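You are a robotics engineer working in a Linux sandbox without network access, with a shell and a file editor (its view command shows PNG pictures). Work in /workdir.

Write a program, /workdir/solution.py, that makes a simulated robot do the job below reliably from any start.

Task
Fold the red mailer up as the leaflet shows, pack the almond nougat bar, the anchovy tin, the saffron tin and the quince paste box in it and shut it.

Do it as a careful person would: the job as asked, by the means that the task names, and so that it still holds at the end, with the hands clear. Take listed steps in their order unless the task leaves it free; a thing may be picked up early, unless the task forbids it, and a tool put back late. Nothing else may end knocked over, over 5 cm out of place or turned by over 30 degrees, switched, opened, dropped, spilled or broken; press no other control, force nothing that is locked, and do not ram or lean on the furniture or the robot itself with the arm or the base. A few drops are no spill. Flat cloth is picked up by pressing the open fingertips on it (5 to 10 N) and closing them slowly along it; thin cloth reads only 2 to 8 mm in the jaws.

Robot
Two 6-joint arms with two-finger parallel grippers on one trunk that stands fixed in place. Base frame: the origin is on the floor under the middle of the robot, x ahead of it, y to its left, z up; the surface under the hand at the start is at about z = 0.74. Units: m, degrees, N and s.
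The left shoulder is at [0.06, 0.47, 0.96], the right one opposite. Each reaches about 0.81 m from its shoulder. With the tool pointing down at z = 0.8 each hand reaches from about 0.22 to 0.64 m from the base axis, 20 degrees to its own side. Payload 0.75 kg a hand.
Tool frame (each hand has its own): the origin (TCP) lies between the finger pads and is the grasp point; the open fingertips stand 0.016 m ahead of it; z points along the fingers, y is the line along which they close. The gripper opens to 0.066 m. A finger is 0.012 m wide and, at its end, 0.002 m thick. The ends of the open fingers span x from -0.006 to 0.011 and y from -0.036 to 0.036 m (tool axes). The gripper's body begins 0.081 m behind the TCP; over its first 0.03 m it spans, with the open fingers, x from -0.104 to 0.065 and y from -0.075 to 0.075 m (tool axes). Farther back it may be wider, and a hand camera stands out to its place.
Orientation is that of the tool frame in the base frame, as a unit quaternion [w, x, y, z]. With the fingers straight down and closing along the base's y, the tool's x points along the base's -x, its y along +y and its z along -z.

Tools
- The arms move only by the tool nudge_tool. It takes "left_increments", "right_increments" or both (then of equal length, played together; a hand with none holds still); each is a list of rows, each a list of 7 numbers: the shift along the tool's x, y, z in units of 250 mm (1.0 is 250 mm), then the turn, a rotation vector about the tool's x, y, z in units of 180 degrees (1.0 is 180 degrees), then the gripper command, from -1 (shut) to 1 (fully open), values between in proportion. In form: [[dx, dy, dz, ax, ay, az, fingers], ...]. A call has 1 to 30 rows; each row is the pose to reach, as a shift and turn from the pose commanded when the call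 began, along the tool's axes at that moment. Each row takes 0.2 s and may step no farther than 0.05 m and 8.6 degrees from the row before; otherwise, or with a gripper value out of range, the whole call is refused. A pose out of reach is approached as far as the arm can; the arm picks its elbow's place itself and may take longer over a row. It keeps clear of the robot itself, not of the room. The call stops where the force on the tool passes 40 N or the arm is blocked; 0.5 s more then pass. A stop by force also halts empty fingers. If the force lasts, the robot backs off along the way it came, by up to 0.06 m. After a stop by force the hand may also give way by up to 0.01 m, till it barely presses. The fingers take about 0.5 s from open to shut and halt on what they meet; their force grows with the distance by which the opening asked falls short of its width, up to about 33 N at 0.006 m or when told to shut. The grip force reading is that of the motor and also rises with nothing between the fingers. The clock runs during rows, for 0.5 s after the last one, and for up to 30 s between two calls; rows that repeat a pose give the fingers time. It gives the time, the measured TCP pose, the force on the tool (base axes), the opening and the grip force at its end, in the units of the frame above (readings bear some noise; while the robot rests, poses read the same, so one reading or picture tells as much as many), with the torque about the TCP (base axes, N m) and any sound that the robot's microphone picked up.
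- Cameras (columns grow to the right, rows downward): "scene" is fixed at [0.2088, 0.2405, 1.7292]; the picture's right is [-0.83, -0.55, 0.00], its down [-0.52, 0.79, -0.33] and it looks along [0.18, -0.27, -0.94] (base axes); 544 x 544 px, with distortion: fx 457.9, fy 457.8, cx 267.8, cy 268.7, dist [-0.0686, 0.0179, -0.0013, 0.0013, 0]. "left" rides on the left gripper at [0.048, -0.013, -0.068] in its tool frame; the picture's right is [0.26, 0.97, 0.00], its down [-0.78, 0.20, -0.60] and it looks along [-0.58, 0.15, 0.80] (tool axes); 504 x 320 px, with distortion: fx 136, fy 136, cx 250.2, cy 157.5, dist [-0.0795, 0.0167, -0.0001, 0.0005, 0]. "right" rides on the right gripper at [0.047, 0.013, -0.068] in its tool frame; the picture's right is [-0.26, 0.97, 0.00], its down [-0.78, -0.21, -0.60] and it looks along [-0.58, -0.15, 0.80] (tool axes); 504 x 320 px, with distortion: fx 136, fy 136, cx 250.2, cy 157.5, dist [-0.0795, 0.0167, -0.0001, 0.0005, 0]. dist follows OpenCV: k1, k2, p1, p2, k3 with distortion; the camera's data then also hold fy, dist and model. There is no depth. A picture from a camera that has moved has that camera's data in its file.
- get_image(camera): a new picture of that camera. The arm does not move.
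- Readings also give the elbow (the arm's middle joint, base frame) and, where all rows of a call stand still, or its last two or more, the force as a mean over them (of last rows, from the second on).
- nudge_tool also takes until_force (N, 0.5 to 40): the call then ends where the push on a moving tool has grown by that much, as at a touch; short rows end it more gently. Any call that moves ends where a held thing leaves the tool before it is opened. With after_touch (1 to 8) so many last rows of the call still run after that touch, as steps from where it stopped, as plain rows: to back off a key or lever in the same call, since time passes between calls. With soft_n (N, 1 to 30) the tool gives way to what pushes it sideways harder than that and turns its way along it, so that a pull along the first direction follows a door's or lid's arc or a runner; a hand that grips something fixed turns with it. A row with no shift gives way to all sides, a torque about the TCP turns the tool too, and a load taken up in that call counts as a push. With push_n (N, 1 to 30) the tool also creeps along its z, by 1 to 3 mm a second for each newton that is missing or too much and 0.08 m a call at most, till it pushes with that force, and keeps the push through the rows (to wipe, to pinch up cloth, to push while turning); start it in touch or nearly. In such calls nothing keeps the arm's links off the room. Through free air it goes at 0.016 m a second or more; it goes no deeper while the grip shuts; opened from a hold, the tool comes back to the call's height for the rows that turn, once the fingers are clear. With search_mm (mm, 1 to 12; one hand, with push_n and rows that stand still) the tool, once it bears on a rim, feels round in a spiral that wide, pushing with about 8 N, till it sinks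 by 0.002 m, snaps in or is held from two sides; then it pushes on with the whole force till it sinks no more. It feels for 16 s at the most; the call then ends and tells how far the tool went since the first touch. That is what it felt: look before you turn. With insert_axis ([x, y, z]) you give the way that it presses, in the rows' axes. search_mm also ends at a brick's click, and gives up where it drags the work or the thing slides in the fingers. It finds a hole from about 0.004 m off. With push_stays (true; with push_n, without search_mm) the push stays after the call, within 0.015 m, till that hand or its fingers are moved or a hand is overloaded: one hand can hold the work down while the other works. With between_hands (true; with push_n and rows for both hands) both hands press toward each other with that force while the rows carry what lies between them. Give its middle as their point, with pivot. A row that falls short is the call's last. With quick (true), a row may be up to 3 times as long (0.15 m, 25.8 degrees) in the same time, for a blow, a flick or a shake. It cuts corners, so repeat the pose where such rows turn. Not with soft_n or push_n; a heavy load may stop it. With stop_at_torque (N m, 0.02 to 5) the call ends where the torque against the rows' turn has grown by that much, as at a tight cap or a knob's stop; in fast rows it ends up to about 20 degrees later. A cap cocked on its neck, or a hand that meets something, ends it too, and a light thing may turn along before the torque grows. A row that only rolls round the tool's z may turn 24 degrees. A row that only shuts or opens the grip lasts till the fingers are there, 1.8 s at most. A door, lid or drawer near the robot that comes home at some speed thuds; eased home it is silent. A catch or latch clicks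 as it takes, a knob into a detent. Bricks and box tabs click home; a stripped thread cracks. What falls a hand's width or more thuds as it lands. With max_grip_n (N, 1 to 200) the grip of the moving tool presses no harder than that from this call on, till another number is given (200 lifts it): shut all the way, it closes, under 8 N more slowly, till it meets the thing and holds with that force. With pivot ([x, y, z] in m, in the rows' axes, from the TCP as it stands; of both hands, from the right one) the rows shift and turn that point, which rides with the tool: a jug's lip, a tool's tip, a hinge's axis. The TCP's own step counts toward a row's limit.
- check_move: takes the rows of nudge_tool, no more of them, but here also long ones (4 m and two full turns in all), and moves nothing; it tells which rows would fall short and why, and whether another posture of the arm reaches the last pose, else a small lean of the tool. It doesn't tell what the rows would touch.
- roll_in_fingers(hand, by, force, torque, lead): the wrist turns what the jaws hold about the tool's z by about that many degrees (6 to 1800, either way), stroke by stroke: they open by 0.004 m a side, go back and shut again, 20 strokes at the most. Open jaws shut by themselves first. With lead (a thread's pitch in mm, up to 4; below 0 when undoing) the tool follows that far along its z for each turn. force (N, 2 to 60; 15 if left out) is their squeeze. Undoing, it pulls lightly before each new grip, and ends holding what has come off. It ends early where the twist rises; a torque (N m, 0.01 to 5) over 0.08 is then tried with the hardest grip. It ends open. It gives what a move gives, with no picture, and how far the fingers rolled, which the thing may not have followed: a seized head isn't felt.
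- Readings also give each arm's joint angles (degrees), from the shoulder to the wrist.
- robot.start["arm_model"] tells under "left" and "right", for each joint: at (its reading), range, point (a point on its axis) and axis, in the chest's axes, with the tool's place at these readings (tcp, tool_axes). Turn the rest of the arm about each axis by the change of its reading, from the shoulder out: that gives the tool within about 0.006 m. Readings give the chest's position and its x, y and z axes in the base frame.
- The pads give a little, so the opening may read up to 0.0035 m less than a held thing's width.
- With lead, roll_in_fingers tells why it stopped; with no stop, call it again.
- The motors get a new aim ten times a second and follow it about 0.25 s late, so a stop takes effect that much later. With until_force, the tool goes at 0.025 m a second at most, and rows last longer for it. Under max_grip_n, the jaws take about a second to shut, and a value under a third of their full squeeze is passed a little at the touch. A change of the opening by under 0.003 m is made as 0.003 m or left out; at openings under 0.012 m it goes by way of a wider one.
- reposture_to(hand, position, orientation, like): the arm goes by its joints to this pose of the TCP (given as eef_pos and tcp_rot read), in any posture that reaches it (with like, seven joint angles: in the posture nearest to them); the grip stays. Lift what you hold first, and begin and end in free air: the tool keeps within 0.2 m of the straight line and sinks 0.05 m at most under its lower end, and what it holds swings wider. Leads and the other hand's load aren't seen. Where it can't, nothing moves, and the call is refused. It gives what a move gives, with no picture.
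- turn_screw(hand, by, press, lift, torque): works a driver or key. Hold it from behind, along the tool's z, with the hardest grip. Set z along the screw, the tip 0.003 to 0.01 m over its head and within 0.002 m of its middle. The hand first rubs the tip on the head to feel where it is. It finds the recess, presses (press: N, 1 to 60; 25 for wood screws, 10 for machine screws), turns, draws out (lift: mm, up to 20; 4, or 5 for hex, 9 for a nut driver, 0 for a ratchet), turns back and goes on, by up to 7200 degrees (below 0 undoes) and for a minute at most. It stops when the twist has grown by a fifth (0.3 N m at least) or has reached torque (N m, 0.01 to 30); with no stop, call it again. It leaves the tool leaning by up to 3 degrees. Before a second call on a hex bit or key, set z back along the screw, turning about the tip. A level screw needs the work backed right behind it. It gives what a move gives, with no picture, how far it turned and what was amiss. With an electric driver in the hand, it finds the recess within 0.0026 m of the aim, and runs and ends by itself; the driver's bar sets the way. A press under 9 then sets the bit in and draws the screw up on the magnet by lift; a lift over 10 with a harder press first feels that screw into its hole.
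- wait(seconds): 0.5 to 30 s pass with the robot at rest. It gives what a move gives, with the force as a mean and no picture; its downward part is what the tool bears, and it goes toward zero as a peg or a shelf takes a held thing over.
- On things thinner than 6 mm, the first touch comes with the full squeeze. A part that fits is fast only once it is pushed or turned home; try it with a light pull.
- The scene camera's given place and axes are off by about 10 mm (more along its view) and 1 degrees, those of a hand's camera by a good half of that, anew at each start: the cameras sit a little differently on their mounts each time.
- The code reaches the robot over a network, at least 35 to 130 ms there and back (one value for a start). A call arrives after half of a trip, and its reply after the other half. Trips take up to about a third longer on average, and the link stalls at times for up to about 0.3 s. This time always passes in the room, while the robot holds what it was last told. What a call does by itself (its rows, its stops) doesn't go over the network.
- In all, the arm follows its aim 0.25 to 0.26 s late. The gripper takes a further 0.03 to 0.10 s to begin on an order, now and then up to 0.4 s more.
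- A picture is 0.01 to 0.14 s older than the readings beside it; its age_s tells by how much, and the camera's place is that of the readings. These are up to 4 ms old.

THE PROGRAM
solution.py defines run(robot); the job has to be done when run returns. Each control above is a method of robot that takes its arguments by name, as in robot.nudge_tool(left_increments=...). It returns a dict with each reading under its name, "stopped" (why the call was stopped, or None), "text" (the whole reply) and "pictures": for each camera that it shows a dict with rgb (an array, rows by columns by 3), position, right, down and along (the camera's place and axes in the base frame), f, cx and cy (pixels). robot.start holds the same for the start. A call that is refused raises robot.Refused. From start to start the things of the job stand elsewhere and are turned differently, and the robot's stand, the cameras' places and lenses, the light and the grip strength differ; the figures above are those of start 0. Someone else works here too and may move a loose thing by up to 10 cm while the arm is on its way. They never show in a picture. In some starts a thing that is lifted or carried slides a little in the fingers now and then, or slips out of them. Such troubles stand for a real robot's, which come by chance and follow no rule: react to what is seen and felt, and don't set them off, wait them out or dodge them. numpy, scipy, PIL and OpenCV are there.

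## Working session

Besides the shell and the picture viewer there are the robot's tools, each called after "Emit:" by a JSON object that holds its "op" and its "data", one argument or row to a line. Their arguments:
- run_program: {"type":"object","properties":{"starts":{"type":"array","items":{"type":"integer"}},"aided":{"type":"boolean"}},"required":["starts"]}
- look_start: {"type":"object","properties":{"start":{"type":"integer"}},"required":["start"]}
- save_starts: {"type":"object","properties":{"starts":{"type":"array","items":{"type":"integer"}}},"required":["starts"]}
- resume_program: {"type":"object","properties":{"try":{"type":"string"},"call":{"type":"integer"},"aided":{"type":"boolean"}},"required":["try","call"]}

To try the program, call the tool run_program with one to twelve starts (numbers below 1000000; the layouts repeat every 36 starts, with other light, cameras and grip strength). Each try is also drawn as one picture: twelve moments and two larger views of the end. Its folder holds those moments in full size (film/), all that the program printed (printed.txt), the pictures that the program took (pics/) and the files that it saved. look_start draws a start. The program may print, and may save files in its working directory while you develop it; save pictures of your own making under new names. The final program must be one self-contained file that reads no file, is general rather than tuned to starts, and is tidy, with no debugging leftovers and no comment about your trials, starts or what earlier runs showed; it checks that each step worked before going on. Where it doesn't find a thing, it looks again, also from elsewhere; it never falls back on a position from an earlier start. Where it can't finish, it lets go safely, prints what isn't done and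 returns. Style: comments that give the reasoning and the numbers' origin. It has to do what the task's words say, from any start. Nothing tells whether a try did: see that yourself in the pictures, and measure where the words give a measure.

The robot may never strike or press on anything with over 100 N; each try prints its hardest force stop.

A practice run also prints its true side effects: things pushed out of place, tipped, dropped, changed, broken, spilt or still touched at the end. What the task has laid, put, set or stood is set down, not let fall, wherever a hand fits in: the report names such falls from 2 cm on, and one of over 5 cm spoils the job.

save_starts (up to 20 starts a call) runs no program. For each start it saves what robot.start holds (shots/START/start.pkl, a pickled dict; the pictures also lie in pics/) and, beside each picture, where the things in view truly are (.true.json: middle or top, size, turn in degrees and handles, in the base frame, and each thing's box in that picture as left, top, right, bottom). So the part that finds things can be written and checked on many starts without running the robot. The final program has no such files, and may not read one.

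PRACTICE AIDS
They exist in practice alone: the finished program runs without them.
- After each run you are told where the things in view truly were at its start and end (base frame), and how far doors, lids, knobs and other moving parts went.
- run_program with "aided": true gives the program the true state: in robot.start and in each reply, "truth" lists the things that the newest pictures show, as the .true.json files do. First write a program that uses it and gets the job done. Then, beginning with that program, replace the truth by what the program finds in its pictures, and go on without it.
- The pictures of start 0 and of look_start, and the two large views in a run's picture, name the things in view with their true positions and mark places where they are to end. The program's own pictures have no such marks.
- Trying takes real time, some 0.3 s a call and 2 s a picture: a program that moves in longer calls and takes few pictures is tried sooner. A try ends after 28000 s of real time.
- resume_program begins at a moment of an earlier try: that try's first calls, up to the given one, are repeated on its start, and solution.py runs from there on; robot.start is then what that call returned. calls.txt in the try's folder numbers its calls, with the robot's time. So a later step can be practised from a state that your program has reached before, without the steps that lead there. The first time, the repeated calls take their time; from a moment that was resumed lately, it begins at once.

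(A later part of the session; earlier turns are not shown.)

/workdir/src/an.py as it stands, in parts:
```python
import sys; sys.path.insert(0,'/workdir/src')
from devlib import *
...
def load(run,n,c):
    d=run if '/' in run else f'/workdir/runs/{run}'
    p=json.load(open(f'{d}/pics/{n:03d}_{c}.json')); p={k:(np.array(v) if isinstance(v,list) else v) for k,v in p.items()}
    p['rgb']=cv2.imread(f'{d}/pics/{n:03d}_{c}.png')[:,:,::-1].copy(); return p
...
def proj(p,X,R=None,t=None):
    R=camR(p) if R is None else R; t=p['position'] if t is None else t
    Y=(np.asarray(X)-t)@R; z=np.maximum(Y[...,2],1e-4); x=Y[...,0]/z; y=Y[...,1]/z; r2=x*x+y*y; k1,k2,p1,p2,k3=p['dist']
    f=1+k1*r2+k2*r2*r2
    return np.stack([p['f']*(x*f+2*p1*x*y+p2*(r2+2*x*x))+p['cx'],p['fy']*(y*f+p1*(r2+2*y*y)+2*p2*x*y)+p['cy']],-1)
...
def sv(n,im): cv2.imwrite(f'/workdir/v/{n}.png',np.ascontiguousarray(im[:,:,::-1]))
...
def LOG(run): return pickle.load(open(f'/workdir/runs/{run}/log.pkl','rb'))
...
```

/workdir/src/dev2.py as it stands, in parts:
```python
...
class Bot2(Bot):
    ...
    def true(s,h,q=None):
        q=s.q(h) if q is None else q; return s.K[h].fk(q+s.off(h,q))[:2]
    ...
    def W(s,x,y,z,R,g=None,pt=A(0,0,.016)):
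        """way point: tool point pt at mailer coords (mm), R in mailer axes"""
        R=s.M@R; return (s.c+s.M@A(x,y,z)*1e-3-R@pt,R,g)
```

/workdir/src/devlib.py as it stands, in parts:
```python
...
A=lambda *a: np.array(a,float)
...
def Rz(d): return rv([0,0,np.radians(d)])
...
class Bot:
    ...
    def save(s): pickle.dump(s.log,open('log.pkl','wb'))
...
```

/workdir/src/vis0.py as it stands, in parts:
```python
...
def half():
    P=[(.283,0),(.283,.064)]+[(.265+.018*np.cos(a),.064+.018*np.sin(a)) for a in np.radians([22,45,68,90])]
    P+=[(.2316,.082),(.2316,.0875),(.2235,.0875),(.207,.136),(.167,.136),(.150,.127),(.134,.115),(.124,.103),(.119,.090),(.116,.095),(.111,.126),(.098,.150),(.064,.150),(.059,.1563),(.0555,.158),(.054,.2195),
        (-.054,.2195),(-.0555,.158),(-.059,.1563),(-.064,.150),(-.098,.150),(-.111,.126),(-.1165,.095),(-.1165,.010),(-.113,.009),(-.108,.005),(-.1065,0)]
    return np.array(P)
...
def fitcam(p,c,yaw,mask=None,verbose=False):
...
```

Emit:
{"op": "run_program", "data": {
  "starts": [5,0,6,13,24,12],
  "aided": true
}}

```text
start 5: the program ran to its end; ended at 132 s after 65 calls; force stops 0; side effects: none; picture: runs/013_start5/film.png
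truly, at the start (base frame, m): red mailer middle [0.344, 0.061, 0.741], turned -80.0 degrees; almond nougat bar middle [0.395, -0.266, 0.752], turned 75.0 degrees; red mailer inside top [0.348, 0.061, 0.743], turned -80.0 degrees; anchovy tin middle [0.47, -0.287, 0.752], turned 75.0 degrees; saffron tin middle [0.555, -0.354, 0.752], turned 165.0 degrees; quince paste box middle [0.577, -0.273, 0.752], turned 165.0 degrees; red mailer back wall middle [0.431, 0.075, 0.741], turned to -0.0 degrees (shut 90.0, open 0.0); red mailer front wall middle [0.258, 0.046, 0.741], turned to 0.0 degrees (shut 90.0, open 0.0); red mailer right outer wall middle [0.365, -0.065, 0.741], turned to -0.0 degrees (shut 90.0, open 0.0); red mailer right back ear middle [0.45, -0.044, 0.741], turned to 0.0 degrees (shut 90.0, open 0.0); red mailer right front ear middle [0.279, -0.073, 0.741], turned to -0.0 degrees (shut 90.0, open 0.0); red mailer left outer wall middle [0.323, 0.186, 0.741], turned to -0.0 degrees (shut 90.0, open 0.0); black treats tray middle [0.489, -0.292, 0.746], turned 75.0 degrees; red mailer right wall top middle [0.371, -0.097, 0.741], turned to 0.0 degrees (shut 90.0, open 0.0); red mailer left back ear middle [0.41, 0.194, 0.741], turned to 0.0 degrees (shut 90.0, open 0.0); red mailer left front ear middle [0.239, 0.166, 0.741], turned to -0.0 degrees (shut 90.0, open 0.0)
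truly, at the end (base frame, m): red mailer middle [0.34, 0.06, 0.742], turned -80.0 degrees; almond nougat bar middle [0.395, -0.266, 0.752], turned 75.0 degrees; red mailer inside top [0.344, 0.06, 0.743], turned -80.0 degrees; anchovy tin middle [0.47, -0.287, 0.752], turned 75.0 degrees; saffron tin middle [0.555, -0.354, 0.752], turned 165.0 degrees; quince paste box middle [0.577, -0.273, 0.752], turned 165.0 degrees; black treats tray middle [0.489, -0.292, 0.746], turned 75.0 degrees; red mailer left inner wall middle [0.308, 0.249, 0.742], turned to 0.0 degrees (shut 90.0, open 0.0); red mailer left wall top middle [0.314, 0.217, 0.742], turned to -0.0 degrees (shut 90.0, open 0.0); red mailer right inner wall middle [0.372, -0.129, 0.742], turned to 0.0 degrees (shut 90.0, open 0.0); red mailer left outer wall middle [0.319, 0.185, 0.742], turned to 0.0 degrees (shut 90.0, open 0.0); red mailer right wall top middle [0.367, -0.098, 0.742], turned to 0.0 degrees (shut 90.0, open 0.0); red mailer left back ear middle [0.406, 0.193, 0.742], turned to 0.0 degrees (shut 90.0, open 0.0); red mailer right front ear middle [0.275, -0.074, 0.742], turned to 0.0 degrees (shut 90.0, open 0.0); red mailer left front ear middle [0.235, 0.165, 0.742], turned to 0.0 degrees (shut 90.0, open 0.0); red mailer right outer wall middle [0.362, -0.066, 0.742], turned to -0.0 degrees (shut 90.0, open 0.0)
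truly, parts that move: red mailer back wall turns from 90 (shut) to 0 (open) degrees: -0 at the start, -0 to -0 on the way, -0 at the end; red mailer front wall turns from 90 (shut) to 0 (open) degrees: 0 at the start, 0 to 0 on the way, 0 at the end; red mailer right outer wall turns from 90 (shut) to 0 (open) degrees: -0 at the start, -0 to -0 on the way, -0 at the end; red mailer right back ear turns from 90 (shut) to 0 (open) degrees: 0 at the start, 0 to 0 on the way, 0 at the end; red mailer right front ear turns from 90 (shut) to 0 (open) degrees: -0 at the start, -0 to -0 on the way, 0 at the end; red mailer left outer wall turns from 90 (shut) to 0 (open) degrees: -0 at the start, -0 to -0 on the way, 0 at the end; red mailer right wall top turns from 90 (shut) to 0 (open) degrees: 0 at the start, 0 to 0 on the way, 0 at the end; red mailer left back ear turns from 90 (shut) to 0 (open) degrees: 0 at the start, 0 to 0 on the way, 0 at the end
STOP 59 stopped in row 14 (left hand): the force on the tool changed
STOP 63 stopped in row 7 (right hand): the force on the tool changed
real 347

start 0: the program ran to its end; ended at 128 s after 65 calls; force stops 0; side effects: none; picture: runs/013_start0/film.png
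truly, at the start (base frame, m): red mailer middle [0.35, 0.148, 0.741], turned -80.0 degrees; almond nougat bar middle [0.328, -0.225, 0.752], turned 67.0 degrees; red mailer inside top [0.354, 0.149, 0.743], turned -80.0 degrees; anchovy tin middle [0.4, -0.255, 0.752], turned 67.0 degrees; saffron tin middle [0.476, -0.333, 0.752], turned 157.0 degrees; quince paste box middle [0.508, -0.255, 0.752], turned 157.0 degrees; red mailer right outer wall middle [0.372, 0.023, 0.741], turned to -0.0 degrees (shut 90.0, open 0.0); red mailer right front ear middle [0.286, 0.014, 0.741], turned to -0.0 degrees (shut 90.0, open 0.0); red mailer right wall top middle [0.378, -0.009, 0.741], turned to 0.0 degrees (shut 90.0, open 0.0); red mailer front wall middle [0.264, 0.133, 0.741], turned to 0.0 degrees (shut 90.0, open 0.0); red mailer right back ear middle [0.457, 0.044, 0.741], turned to 0.0 degrees (shut 90.0, open 0.0); red mailer right inner wall middle [0.384, -0.04, 0.741], turned to 0.0 degrees (shut 90.0, open 0.0); red mailer back wall middle [0.437, 0.164, 0.741], turned to -0.0 degrees (shut 90.0, open 0.0); black treats tray middle [0.418, -0.263, 0.746], turned 67.0 degrees; red mailer left outer wall middle [0.328, 0.274, 0.741], turned to -0.0 degrees (shut 90.0, open 0.0); red mailer right lid wing middle [0.542, 0.072, 0.741], turned to 0.0 degrees (shut 90.0, open 0.0)
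truly, at the end (base frame, m): red mailer middle [0.347, 0.145, 0.742], turned -79.0 degrees; almond nougat bar middle [0.328, -0.225, 0.752], turned 67.0 degrees; red mailer inside top [0.351, 0.145, 0.743], turned -79.0 degrees; anchovy tin middle [0.4, -0.255, 0.752], turned 67.0 degrees; saffron tin middle [0.476, -0.333, 0.752], turned 157.0 degrees; quince paste box middle [0.508, -0.255, 0.752], turned 157.0 degrees; red mailer left inner wall middle [0.31, 0.333, 0.742], turned to 0.0 degrees (shut 90.0, open 0.0); black treats tray middle [0.418, -0.263, 0.746], turned 67.0 degrees; red mailer left wall top middle [0.316, 0.301, 0.741], turned to 0.0 degrees (shut 90.0, open 0.0); red mailer left outer wall middle [0.323, 0.27, 0.742], turned to -0.0 degrees (shut 90.0, open 0.0); red mailer left back ear middle [0.409, 0.28, 0.742], turned to 0.0 degrees (shut 90.0, open 0.0); red mailer left front ear middle [0.239, 0.247, 0.742], turned to 0.0 degrees (shut 90.0, open 0.0); red mailer left lid wing middle [0.499, 0.285, 0.742], turned to 0.0 degrees (shut 90.0, open 0.0); red mailer right inner wall middle [0.384, -0.043, 0.742], turned to 0.0 degrees (shut 90.0, open 0.0); red mailer back wall middle [0.434, 0.162, 0.742], turned to -0.0 degrees (shut 90.0, open 0.0); red mailer front wall middle [0.261, 0.128, 0.742], turned to 0.0 degrees (shut 90.0, open 0.0)
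truly, parts that move: red mailer right outer wall turns from 90 (shut) to 0 (open) degrees: -0 at the start, -0 to -0 on the way, -0 at the end; red mailer right front ear turns from 90 (shut) to 0 (open) degrees: -0 at the start, -0 to -0 on the way, 0 at the end; red mailer right wall top turns from 90 (shut) to 0 (open) degrees: 0 at the start, 0 to 0 on the way, 0 at the end; red mailer front wall turns from 90 (shut) to 0 (open) degrees: 0 at the start, 0 to 0 on the way, 0 at the end; red mailer right back ear turns from 90 (shut) to 0 (open) degrees: 0 at the start, 0 to 0 on the way, 0 at the end; red mailer right inner wall turns from 90 (shut) to 0 (open) degrees: 0 at the start, 0 to 0 on the way, 0 at the end; red mailer back wall turns from 90 (shut) to 0 (open) degrees: -0 at the start, -0 to -0 on the way, -0 at the end; red mailer left outer wall turns from 90 (shut) to 0 (open) degrees: -0 at the start, -0 to -0 on the way, -0 at the end
STOP 59 stopped in row 13 (left hand): the force on the tool changed
STOP 63 stopped in row 9 (right hand): the force on the tool changed
real 369

start 6: the program ran to its end; ended at 122 s after 65 calls; force stops 0; side effects: none; picture: runs/013_start6/film.png
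truly, at the start (base frame, m): red mailer middle [0.29, 0.251, 0.741], turned -80.0 degrees; almond nougat bar middle [0.301, -0.044, 0.752], turned 23.0 degrees; red mailer inside top [0.294, 0.252, 0.743], turned -80.0 degrees; anchovy tin middle [0.332, -0.116, 0.752], turned 23.0 degrees; saffron tin middle [0.333, -0.224, 0.752], turned 113.0 degrees; quince paste box middle [0.41, -0.191, 0.752], turned 113.0 degrees; red mailer right back ear middle [0.396, 0.147, 0.741], turned to 0.0 degrees (shut 90.0, open 0.0); red mailer right outer wall middle [0.312, 0.126, 0.741], turned to -0.0 degrees (shut 90.0, open 0.0); red mailer back wall middle [0.377, 0.266, 0.741], turned to -0.0 degrees (shut 90.0, open 0.0); red mailer right lid wing middle [0.482, 0.174, 0.741], turned to 0.0 degrees (shut 90.0, open 0.0); red mailer right wall top middle [0.318, 0.094, 0.741], turned to 0.0 degrees (shut 90.0, open 0.0); red mailer right inner wall middle [0.323, 0.062, 0.741], turned to 0.0 degrees (shut 90.0, open 0.0); red mailer lid middle [0.462, 0.281, 0.741], turned to -0.0 degrees (shut 90.0, open 0.0); black treats tray middle [0.34, -0.134, 0.746], turned 23.0 degrees; red mailer right front ear middle [0.226, 0.117, 0.741], turned to -0.0 degrees (shut 90.0, open 0.0); red mailer front wall middle [0.204, 0.236, 0.741], turned to 0.0 degrees (shut 90.0, open 0.0)
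truly, at the end (base frame, m): red mailer middle [0.288, 0.248, 0.742], turned -80.0 degrees; almond nougat bar middle [0.301, -0.044, 0.752], turned 23.0 degrees; red mailer inside top [0.292, 0.248, 0.743], turned -80.0 degrees; anchovy tin middle [0.332, -0.116, 0.752], turned 23.0 degrees; saffron tin middle [0.333, -0.224, 0.752], turned 113.0 degrees; quince paste box middle [0.41, -0.191, 0.752], turned 113.0 degrees; red mailer left wall top middle [0.26, 0.405, 0.742], turned to 0.0 degrees (shut 90.0, open 0.0); red mailer left inner wall middle [0.254, 0.436, 0.742], turned to 0.0 degrees (shut 90.0, open 0.0); red mailer left outer wall middle [0.266, 0.373, 0.742], turned to 0.0 degrees (shut 90.0, open 0.0); red mailer left back ear middle [0.352, 0.382, 0.742], turned to 0.0 degrees (shut 90.0, open 0.0); red mailer left front ear middle [0.181, 0.352, 0.742], turned to 0.0 degrees (shut 90.0, open 0.0); red mailer left lid wing middle [0.442, 0.385, 0.742], turned to 0.0 degrees (shut 90.0, open 0.0); red mailer back wall middle [0.375, 0.263, 0.742], turned to 0.0 degrees (shut 90.0, open 0.0); black treats tray middle [0.34, -0.134, 0.746], turned 23.0 degrees; red mailer front wall middle [0.201, 0.232, 0.742], turned to 0.0 degrees (shut 90.0, open 0.0); red mailer lid middle [0.46, 0.278, 0.742], turned to -0.0 degrees (shut 90.0, open 0.0)
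truly, parts that move: red mailer right back ear turns from 90 (shut) to 0 (open) degrees: 0 at the start, 0 to 0 on the way, 0 at the end; red mailer right outer wall turns from 90 (shut) to 0 (open) degrees: -0 at the start, -0 to -0 on the way, 0 at the end; red mailer back wall turns from 90 (shut) to 0 (open) degrees: -0 at the start, -0 to -0 on the way, 0 at the end; red mailer right lid wing turns from 90 (shut) to 0 (open) degrees: 0 at the start, 0 to 0 on the way, 0 at the end; red mailer right wall top turns from 90 (shut) to 0 (open) degrees: 0 at the start, 0 to 0 on the way, -0 at the end; red mailer right inner wall turns from 90 (shut) to 0 (open) degrees: 0 at the start, 0 to 0 on the way, -0 at the end; red mailer lid turns from 90 (shut) to 0 (open) degrees: -0 at the start, -0 to -0 on the way, -0 at the end; red mailer right front ear turns from 90 (shut) to 0 (open) degrees: -0 at the start, -0 to -0 on the way, 0 at the end
STOP 59 stopped in row 13 (left hand): the force on the tool changed
STOP 63 stopped in row 4 (right hand): the force on the tool changed
real 323

start 13: the program ran to its end; ended at 127 s after 65 calls; force stops 0; side effects: none; picture: runs/013_start13/film.png
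truly, at the start (base frame, m): red mailer middle [0.406, 0.235, 0.741], turned -82.0 degrees; almond nougat bar middle [0.448, -0.284, 0.752], turned 155.0 degrees; red mailer inside top [0.41, 0.236, 0.743], turned -82.0 degrees; anchovy tin middle [0.481, -0.213, 0.752], turned 155.0 degrees; saffron tin middle [0.561, -0.141, 0.752], turned -115.0 degrees; quince paste box middle [0.485, -0.105, 0.752], turned -115.0 degrees; black treats tray middle [0.489, -0.195, 0.746], turned 155.0 degrees; red mailer right front ear middle [0.338, 0.103, 0.741], turned to -0.0 degrees (shut 90.0, open 0.0); red mailer front wall middle [0.319, 0.222, 0.741], turned to 0.0 degrees (shut 90.0, open 0.0); red mailer right outer wall middle [0.425, 0.109, 0.741], turned to -0.0 degrees (shut 90.0, open 0.0); red mailer right wall top middle [0.429, 0.077, 0.741], turned to 0.0 degrees (shut 90.0, open 0.0); red mailer right inner wall middle [0.434, 0.045, 0.741], turned to 0.0 degrees (shut 90.0, open 0.0); red mailer right back ear middle [0.509, 0.128, 0.741], turned to 0.0 degrees (shut 90.0, open 0.0); red mailer left front ear middle [0.303, 0.342, 0.741], turned to -0.0 degrees (shut 90.0, open 0.0); red mailer back wall middle [0.494, 0.248, 0.741], turned to -0.0 degrees (shut 90.0, open 0.0); red mailer left outer wall middle [0.388, 0.361, 0.741], turned to -0.0 degrees (shut 90.0, open 0.0)
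truly, at the end (base frame, m): red mailer middle [0.409, 0.23, 0.742], turned -81.0 degrees; almond nougat bar middle [0.448, -0.284, 0.752], turned 155.0 degrees; red mailer inside top [0.413, 0.231, 0.743], turned -81.0 degrees; anchovy tin middle [0.481, -0.213, 0.752], turned 155.0 degrees; saffron tin middle [0.561, -0.141, 0.752], turned -115.0 degrees; quince paste box middle [0.485, -0.105, 0.752], turned -115.0 degrees; red mailer left inner wall middle [0.378, 0.419, 0.742], turned to 0.0 degrees (shut 90.0, open 0.0); red mailer left front ear middle [0.304, 0.335, 0.742], turned to 0.0 degrees (shut 90.0, open 0.0); red mailer left wall top middle [0.383, 0.388, 0.741], turned to 0.0 degrees (shut 90.0, open 0.0); red mailer left outer wall middle [0.388, 0.356, 0.742], turned to -0.0 degrees (shut 90.0, open 0.0); red mailer left back ear middle [0.475, 0.364, 0.742], turned to 0.0 degrees (shut 90.0, open 0.0); black treats tray middle [0.489, -0.195, 0.746], turned 155.0 degrees; red mailer front wall middle [0.322, 0.216, 0.742], turned to 0.0 degrees (shut 90.0, open 0.0); red mailer back wall middle [0.496, 0.245, 0.742], turned to -0.0 degrees (shut 90.0, open 0.0); red mailer left lid wing middle [0.564, 0.366, 0.742], turned to 0.0 degrees (shut 90.0, open 0.0); red mailer lid middle [0.581, 0.259, 0.742], turned to 0.0 degrees (shut 90.0, open 0.0)
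truly, parts that move: red mailer right front ear turns from 90 (shut) to 0 (open) degrees: -0 at the start, -0 to -0 on the way, 0 at the end; red mailer front wall turns from 90 (shut) to 0 (open) degrees: 0 at the start, 0 to 0 on the way, 0 at the end; red mailer right outer wall turns from 90 (shut) to 0 (open) degrees: -0 at the start, -0 to -0 on the way, -0 at the end; red mailer right wall top turns from 90 (shut) to 0 (open) degrees: 0 at the start, 0 to 0 on the way, 0 at the end; red mailer right inner wall turns from 90 (shut) to 0 (open) degrees: 0 at the start, 0 to 0 on the way, -0 at the end; red mailer right back ear turns from 90 (shut) to 0 (open) degrees: 0 at the start, 0 to 0 on the way, 0 at the end; red mailer left front ear turns from 90 (shut) to 0 (open) degrees: -0 at the start, -0 to -0 on the way, 0 at the end; red mailer back wall turns from 90 (shut) to 0 (open) degrees: -0 at the start, -0 to -0 on the way, -0 at the end
STOP 59 stopped in row 13 (left hand): the force on the tool changed
STOP 63 stopped in row 4 (right hand): the force on the tool changed
real 357

start 24: the program ran to its end; ended at 125 s after 65 calls; force stops 0; side effects: none; picture: runs/013_start24/film.png
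truly, at the start (base frame, m): red mailer middle [0.247, 0.242, 0.741], turned -80.0 degrees; almond nougat bar middle [0.534, -0.242, 0.752], turned -98.0 degrees; red mailer inside top [0.251, 0.243, 0.743], turned -80.0 degrees; anchovy tin middle [0.457, -0.231, 0.752], turned -98.0 degrees; saffron tin middle [0.364, -0.175, 0.752], turned -8.0 degrees; quince paste box middle [0.352, -0.258, 0.752], turned -8.0 degrees; red mailer right back ear middle [0.353, 0.137, 0.741], turned to 0.0 degrees (shut 90.0, open 0.0); red mailer right outer wall middle [0.269, 0.117, 0.741], turned to -0.0 degrees (shut 90.0, open 0.0); red mailer right wall top middle [0.274, 0.085, 0.741], turned to 0.0 degrees (shut 90.0, open 0.0); red mailer right inner wall middle [0.279, 0.053, 0.741], turned to 0.0 degrees (shut 90.0, open 0.0); red mailer right lid wing middle [0.439, 0.165, 0.741], turned to 0.0 degrees (shut 90.0, open 0.0); red mailer back wall middle [0.334, 0.257, 0.741], turned to -0.0 degrees (shut 90.0, open 0.0); red mailer right front ear middle [0.182, 0.109, 0.741], turned to -0.0 degrees (shut 90.0, open 0.0); red mailer lid middle [0.419, 0.271, 0.741], turned to -0.0 degrees (shut 90.0, open 0.0); black treats tray middle [0.437, -0.228, 0.746], turned -98.0 degrees; red mailer front wall middle [0.161, 0.228, 0.741], turned to 0.0 degrees (shut 90.0, open 0.0)
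truly, at the end (base frame, m): red mailer middle [0.247, 0.24, 0.742], turned -80.0 degrees; almond nougat bar middle [0.534, -0.242, 0.752], turned -98.0 degrees; red mailer inside top [0.251, 0.241, 0.743], turned -80.0 degrees; anchovy tin middle [0.457, -0.231, 0.752], turned -98.0 degrees; saffron tin middle [0.364, -0.175, 0.752], turned -8.0 degrees; quince paste box middle [0.352, -0.258, 0.752], turned -8.0 degrees; red mailer left back ear middle [0.312, 0.374, 0.742], turned to 0.0 degrees (shut 90.0, open 0.0); red mailer left wall top middle [0.22, 0.397, 0.742], turned to 0.0 degrees (shut 90.0, open 0.0); red mailer left inner wall middle [0.214, 0.429, 0.742], turned to 0.0 degrees (shut 90.0, open 0.0); red mailer left outer wall middle [0.225, 0.366, 0.742], turned to -0.0 degrees (shut 90.0, open 0.0); red mailer left lid wing middle [0.402, 0.377, 0.742], turned to 0.0 degrees (shut 90.0, open 0.0); black treats tray middle [0.437, -0.228, 0.746], turned -98.0 degrees; red mailer back wall middle [0.334, 0.255, 0.742], turned to -0.0 degrees (shut 90.0, open 0.0); red mailer lid middle [0.419, 0.27, 0.742], turned to 0.0 degrees (shut 90.0, open 0.0); red mailer front wall middle [0.161, 0.225, 0.742], turned to -0.0 degrees (shut 90.0, open 0.0); red mailer tuck flap middle [0.501, 0.285, 0.742], turned to -0.0 degrees (shut 90.0, open 0.0)
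truly, parts that move: red mailer right back ear turns from 90 (shut) to 0 (open) degrees: 0 at the start, 0 to 0 on the way, 0 at the end; red mailer right outer wall turns from 90 (shut) to 0 (open) degrees: -0 at the start, -0 to -0 on the way, -0 at the end; red mailer right wall top turns from 90 (shut) to 0 (open) degrees: 0 at the start, 0 to 0 on the way, 0 at the end; red mailer right inner wall turns from 90 (shut) to 0 (open) degrees: 0 at the start, 0 to 0 on the way, 0 at the end; red mailer right lid wing turns from 90 (shut) to 0 (open) degrees: 0 at the start, 0 to 0 on the way, 0 at the end; red mailer back wall turns from 90 (shut) to 0 (open) degrees: -0 at the start, -0 to -0 on the way, -0 at the end; red mailer right front ear turns from 90 (shut) to 0 (open) degrees: -0 at the start, -0 to -0 on the way, 0 at the end; red mailer lid turns from 90 (shut) to 0 (open) degrees: -0 at the start, -0 to -0 on the way, 0 at the end
STOP 59 stopped in row 13 (left hand): the force on the tool changed
STOP 63 stopped in row 7 (right hand): the force on the tool changed
real 352

start 12: the program ran to its end; ended at 131 s after 65 calls; force stops 0; side effects: none; picture: runs/013_start12/film.png
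truly, at the start (base frame, m): red mailer middle [0.252, 0.15, 0.741], turned -88.0 degrees; almond nougat bar middle [0.42, -0.297, 0.752], turned -122.0 degrees; red mailer inside top [0.256, 0.15, 0.743], turned -88.0 degrees; anchovy tin middle [0.354, -0.255, 0.752], turned -122.0 degrees; saffron tin middle [0.292, -0.166, 0.752], turned -32.0 degrees; quince paste box middle [0.247, -0.237, 0.752], turned -32.0 degrees; black treats tray middle [0.337, -0.245, 0.746], turned -122.0 degrees; red mailer right back ear middle [0.343, 0.033, 0.741], turned to 0.0 degrees (shut 90.0, open 0.0); red mailer right lid wing middle [0.431, 0.049, 0.741], turned to 0.0 degrees (shut 90.0, open 0.0); red mailer back wall middle [0.34, 0.154, 0.741], turned to -0.0 degrees (shut 90.0, open 0.0); red mailer right outer wall middle [0.257, 0.023, 0.741], turned to -0.0 degrees (shut 90.0, open 0.0); red mailer right wall top middle [0.258, -0.01, 0.741], turned to 0.0 degrees (shut 90.0, open 0.0); red mailer lid middle [0.426, 0.157, 0.741], turned to -0.0 degrees (shut 90.0, open 0.0); red mailer right inner wall middle [0.259, -0.041, 0.741], turned to 0.0 degrees (shut 90.0, open 0.0); red mailer right front ear middle [0.17, 0.026, 0.741], turned to -0.0 degrees (shut 90.0, open 0.0); red mailer tuck flap middle [0.509, 0.16, 0.741], turned to -0.0 degrees (shut 90.0, open 0.0)
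truly, at the end (base frame, m): red mailer middle [0.252, 0.149, 0.742], turned -87.0 degrees; almond nougat bar middle [0.42, -0.297, 0.752], turned -122.0 degrees; red mailer inside top [0.256, 0.149, 0.743], turned -87.0 degrees; anchovy tin middle [0.354, -0.255, 0.752], turned -122.0 degrees; saffron tin middle [0.292, -0.166, 0.752], turned -32.0 degrees; quince paste box middle [0.247, -0.237, 0.752], turned -32.0 degrees; black treats tray middle [0.337, -0.245, 0.746], turned -122.0 degrees; red mailer left inner wall middle [0.243, 0.34, 0.741], turned to 0.0 degrees (shut 90.0, open 0.0); red mailer left wall top middle [0.245, 0.308, 0.742], turned to 0.0 degrees (shut 90.0, open 0.0); red mailer left back ear middle [0.333, 0.274, 0.742], turned to 0.0 degrees (shut 90.0, open 0.0); red mailer left outer wall middle [0.246, 0.276, 0.742], turned to -0.0 degrees (shut 90.0, open 0.0); red mailer left lid wing middle [0.423, 0.265, 0.742], turned to 0.0 degrees (shut 90.0, open 0.0); red mailer left front ear middle [0.16, 0.266, 0.742], turned to 0.0 degrees (shut 90.0, open 0.0); red mailer back wall middle [0.34, 0.153, 0.742], turned to -0.0 degrees (shut 90.0, open 0.0); red mailer lid middle [0.426, 0.157, 0.742], turned to 0.0 degrees (shut 90.0, open 0.0); red mailer right inner wall middle [0.261, -0.043, 0.742], turned to -0.0 degrees (shut 90.0, open 0.0)
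truly, parts that move: red mailer right back ear turns from 90 (shut) to 0 (open) degrees: 0 at the start, 0 to 0 on the way, 0 at the end; red mailer right lid wing turns from 90 (shut) to 0 (open) degrees: 0 at the start, 0 to 0 on the way, 0 at the end; red mailer back wall turns from 90 (shut) to 0 (open) degrees: -0 at the start, -0 to -0 on the way, -0 at the end; red mailer right outer wall turns from 90 (shut) to 0 (open) degrees: -0 at the start, -0 to -0 on the way, -0 at the end; red mailer right wall top turns from 90 (shut) to 0 (open) degrees: 0 at the start, 0 to 0 on the way, 0 at the end; red mailer lid turns from 90 (shut) to 0 (open) degrees: -0 at the start, -0 to -0 on the way, 0 at the end; red mailer right inner wall turns from 90 (shut) to 0 (open) degrees: 0 at the start, 0 to 0 on the way, -0 at the end; red mailer right front ear turns from 90 (shut) to 0 (open) degrees: -0 at the start, -0 to -0 on the way, 0 at the end
STOP 59 stopped in row 14 (left hand): the force on the tool changed
STOP 63 stopped in row 6 (right hand): the force on the tool changed
real 368
```

```bash
cd /workdir && cat > /tmp/h.py <<'E'
import sys; sys.path.insert(0,'/workdir/src')
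from an import *
from collections import defaultdict
D=defaultdict(list)
for s in range(36):
    T={}
    for c in('scene','left','right'):
        for t in json.load(open(f'/workdir/shots/{s}/pics/000_{c}.true.json'))['things']: T[t['name']]=t
    m=T.get('red mailer')
    if not m: continue
    c=np.array(m['centre']); best=None
    ax=[t for n,t in T.items() if 'pivot' in t]
    M=Rz(m['yaw']+90)
    for n,t in T.items():
        if 'pivot' in t:
            sg=-1 if 'right' in n else 1; f=A(1,sg,1)
            D[n[11:].replace('left ','').replace('right ','')].append(np.r_[(M.T@(t['pivot']-c)*f)[:2],(M.T@(t['centre']-c)*f)[:2]]*1e3)
for n,v in D.items(): print(n,len(v),np.mean(v,0).round(2),(np.std(v,0)/len(v)**.5).round(2))
# sharp top view
from vis0 import *
acc=0;W=0
for run in('013_start5','013_start0','013_start13'):
  L=LOG(run); m=L[0]['T']['red mailer']
  for e in L[1:56]:
    for c,p in e['pics'].items():
        if c!='left': continue
        p={k:(np.array(v) if isinstance(v,list) else v) for k,v in p.items()}
        R,t,good,er,q,Xx=fitcam(p,m['centre'],m['yaw']+90)
        if good.sum()<80 or np.median(abs(er[good]))>.35: continue
        xs=np.arange(.295,-.13,-.0004); ys=np.arange(.235,-.235,-.0004); Xg,Yg=np.meshgrid(xs,ys,indexing='ij')
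        P=np.stack([Xg,Yg,0*Xg],-1)@Rz(m['yaw']+90).T+A(*m['centre'][:2],.7426); uv=proj(p,P,R,t).astype(np.float32)
        im=cv2.remap(p['rgb'],uv[...,0],uv[...,1],cv2.INTER_CUBIC).astype(float)
        g=np.abs(np.gradient(uv[...,0],axis=0)*np.gradient(uv[...,1],axis=1)-np.gradient(uv[...,0],axis=1)*np.gradient(uv[...,1],axis=0))
        ok=cv2.erode(((im.max(2)>75)&(im[...,0]>1.2*im[...,2])&(((P-t)@R)[...,2]>.02)).astype(np.uint8)|0,np.ones((1,1)))
        ok=cv2.erode(cv2.morphologyEx(ok,cv2.MORPH_CLOSE,np.ones((15,15))),np.ones((15,15)))
        w=ok*np.minimum(g,.5)**2*((t[2]-.74)/np.linalg.norm(P-t,axis=2))**2
        acc=acc+im*w[...,None]; W=W+w
acc=acc+acc[:,::-1]; W=W+W[:,::-1]
im=(acc/(W[...,None]+1e-12)).astype(np.uint8)[:,:600]
np.save('/tmp/top.npy',im)
im=cv2.resize(im,None,fx=1.5,fy=1.5)
H=half()
for x,y in H: cv2.circle(im,(int((.235-y)/.0004*1.5),int((.295-x)/.0004*1.5)),2,(0,255,255),-1)
sv('a',np.rot90(im).copy())
E
python3 /tmp/h.py
```

```text
outer wall 47 [  0.14  98.29   0.15 127.46] [0.08 0.05 0.09 0.07]
front ear 45 [-88.67  94.9  -86.65 121.06] [0.07 0.08 0.08 0.08]
wall top 36 [  0.17 156.27   0.19 159.88] [0.14 0.06 0.14 0.07]
front wall 30 [-58.98   0.15 -87.63  -0.09] [0.05 0.08 0.07 0.1 ]
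back ear 39 [ 88.86  94.84  86.79 120.98] [0.08 0.1  0.09 0.1 ]
inner wall 34 [  0.11 163.     0.02 191.67] [0.14 0.06 0.15 0.07]
back wall 36 [59.09 -0.02 88.26 -0.04] [0.06 0.09 0.06 0.09]
lid wing 31 [172.86  87.07 175.62 108.38] [0.09 0.15 0.1  0.15]
lid 23 [117.02  -0.14 174.44  -0.18] [0.09 0.12 0.07 0.19]
tuck flap 6 [231.59  -0.13 257.31   0.03] [0.22 0.38 0.18 0.39]
```

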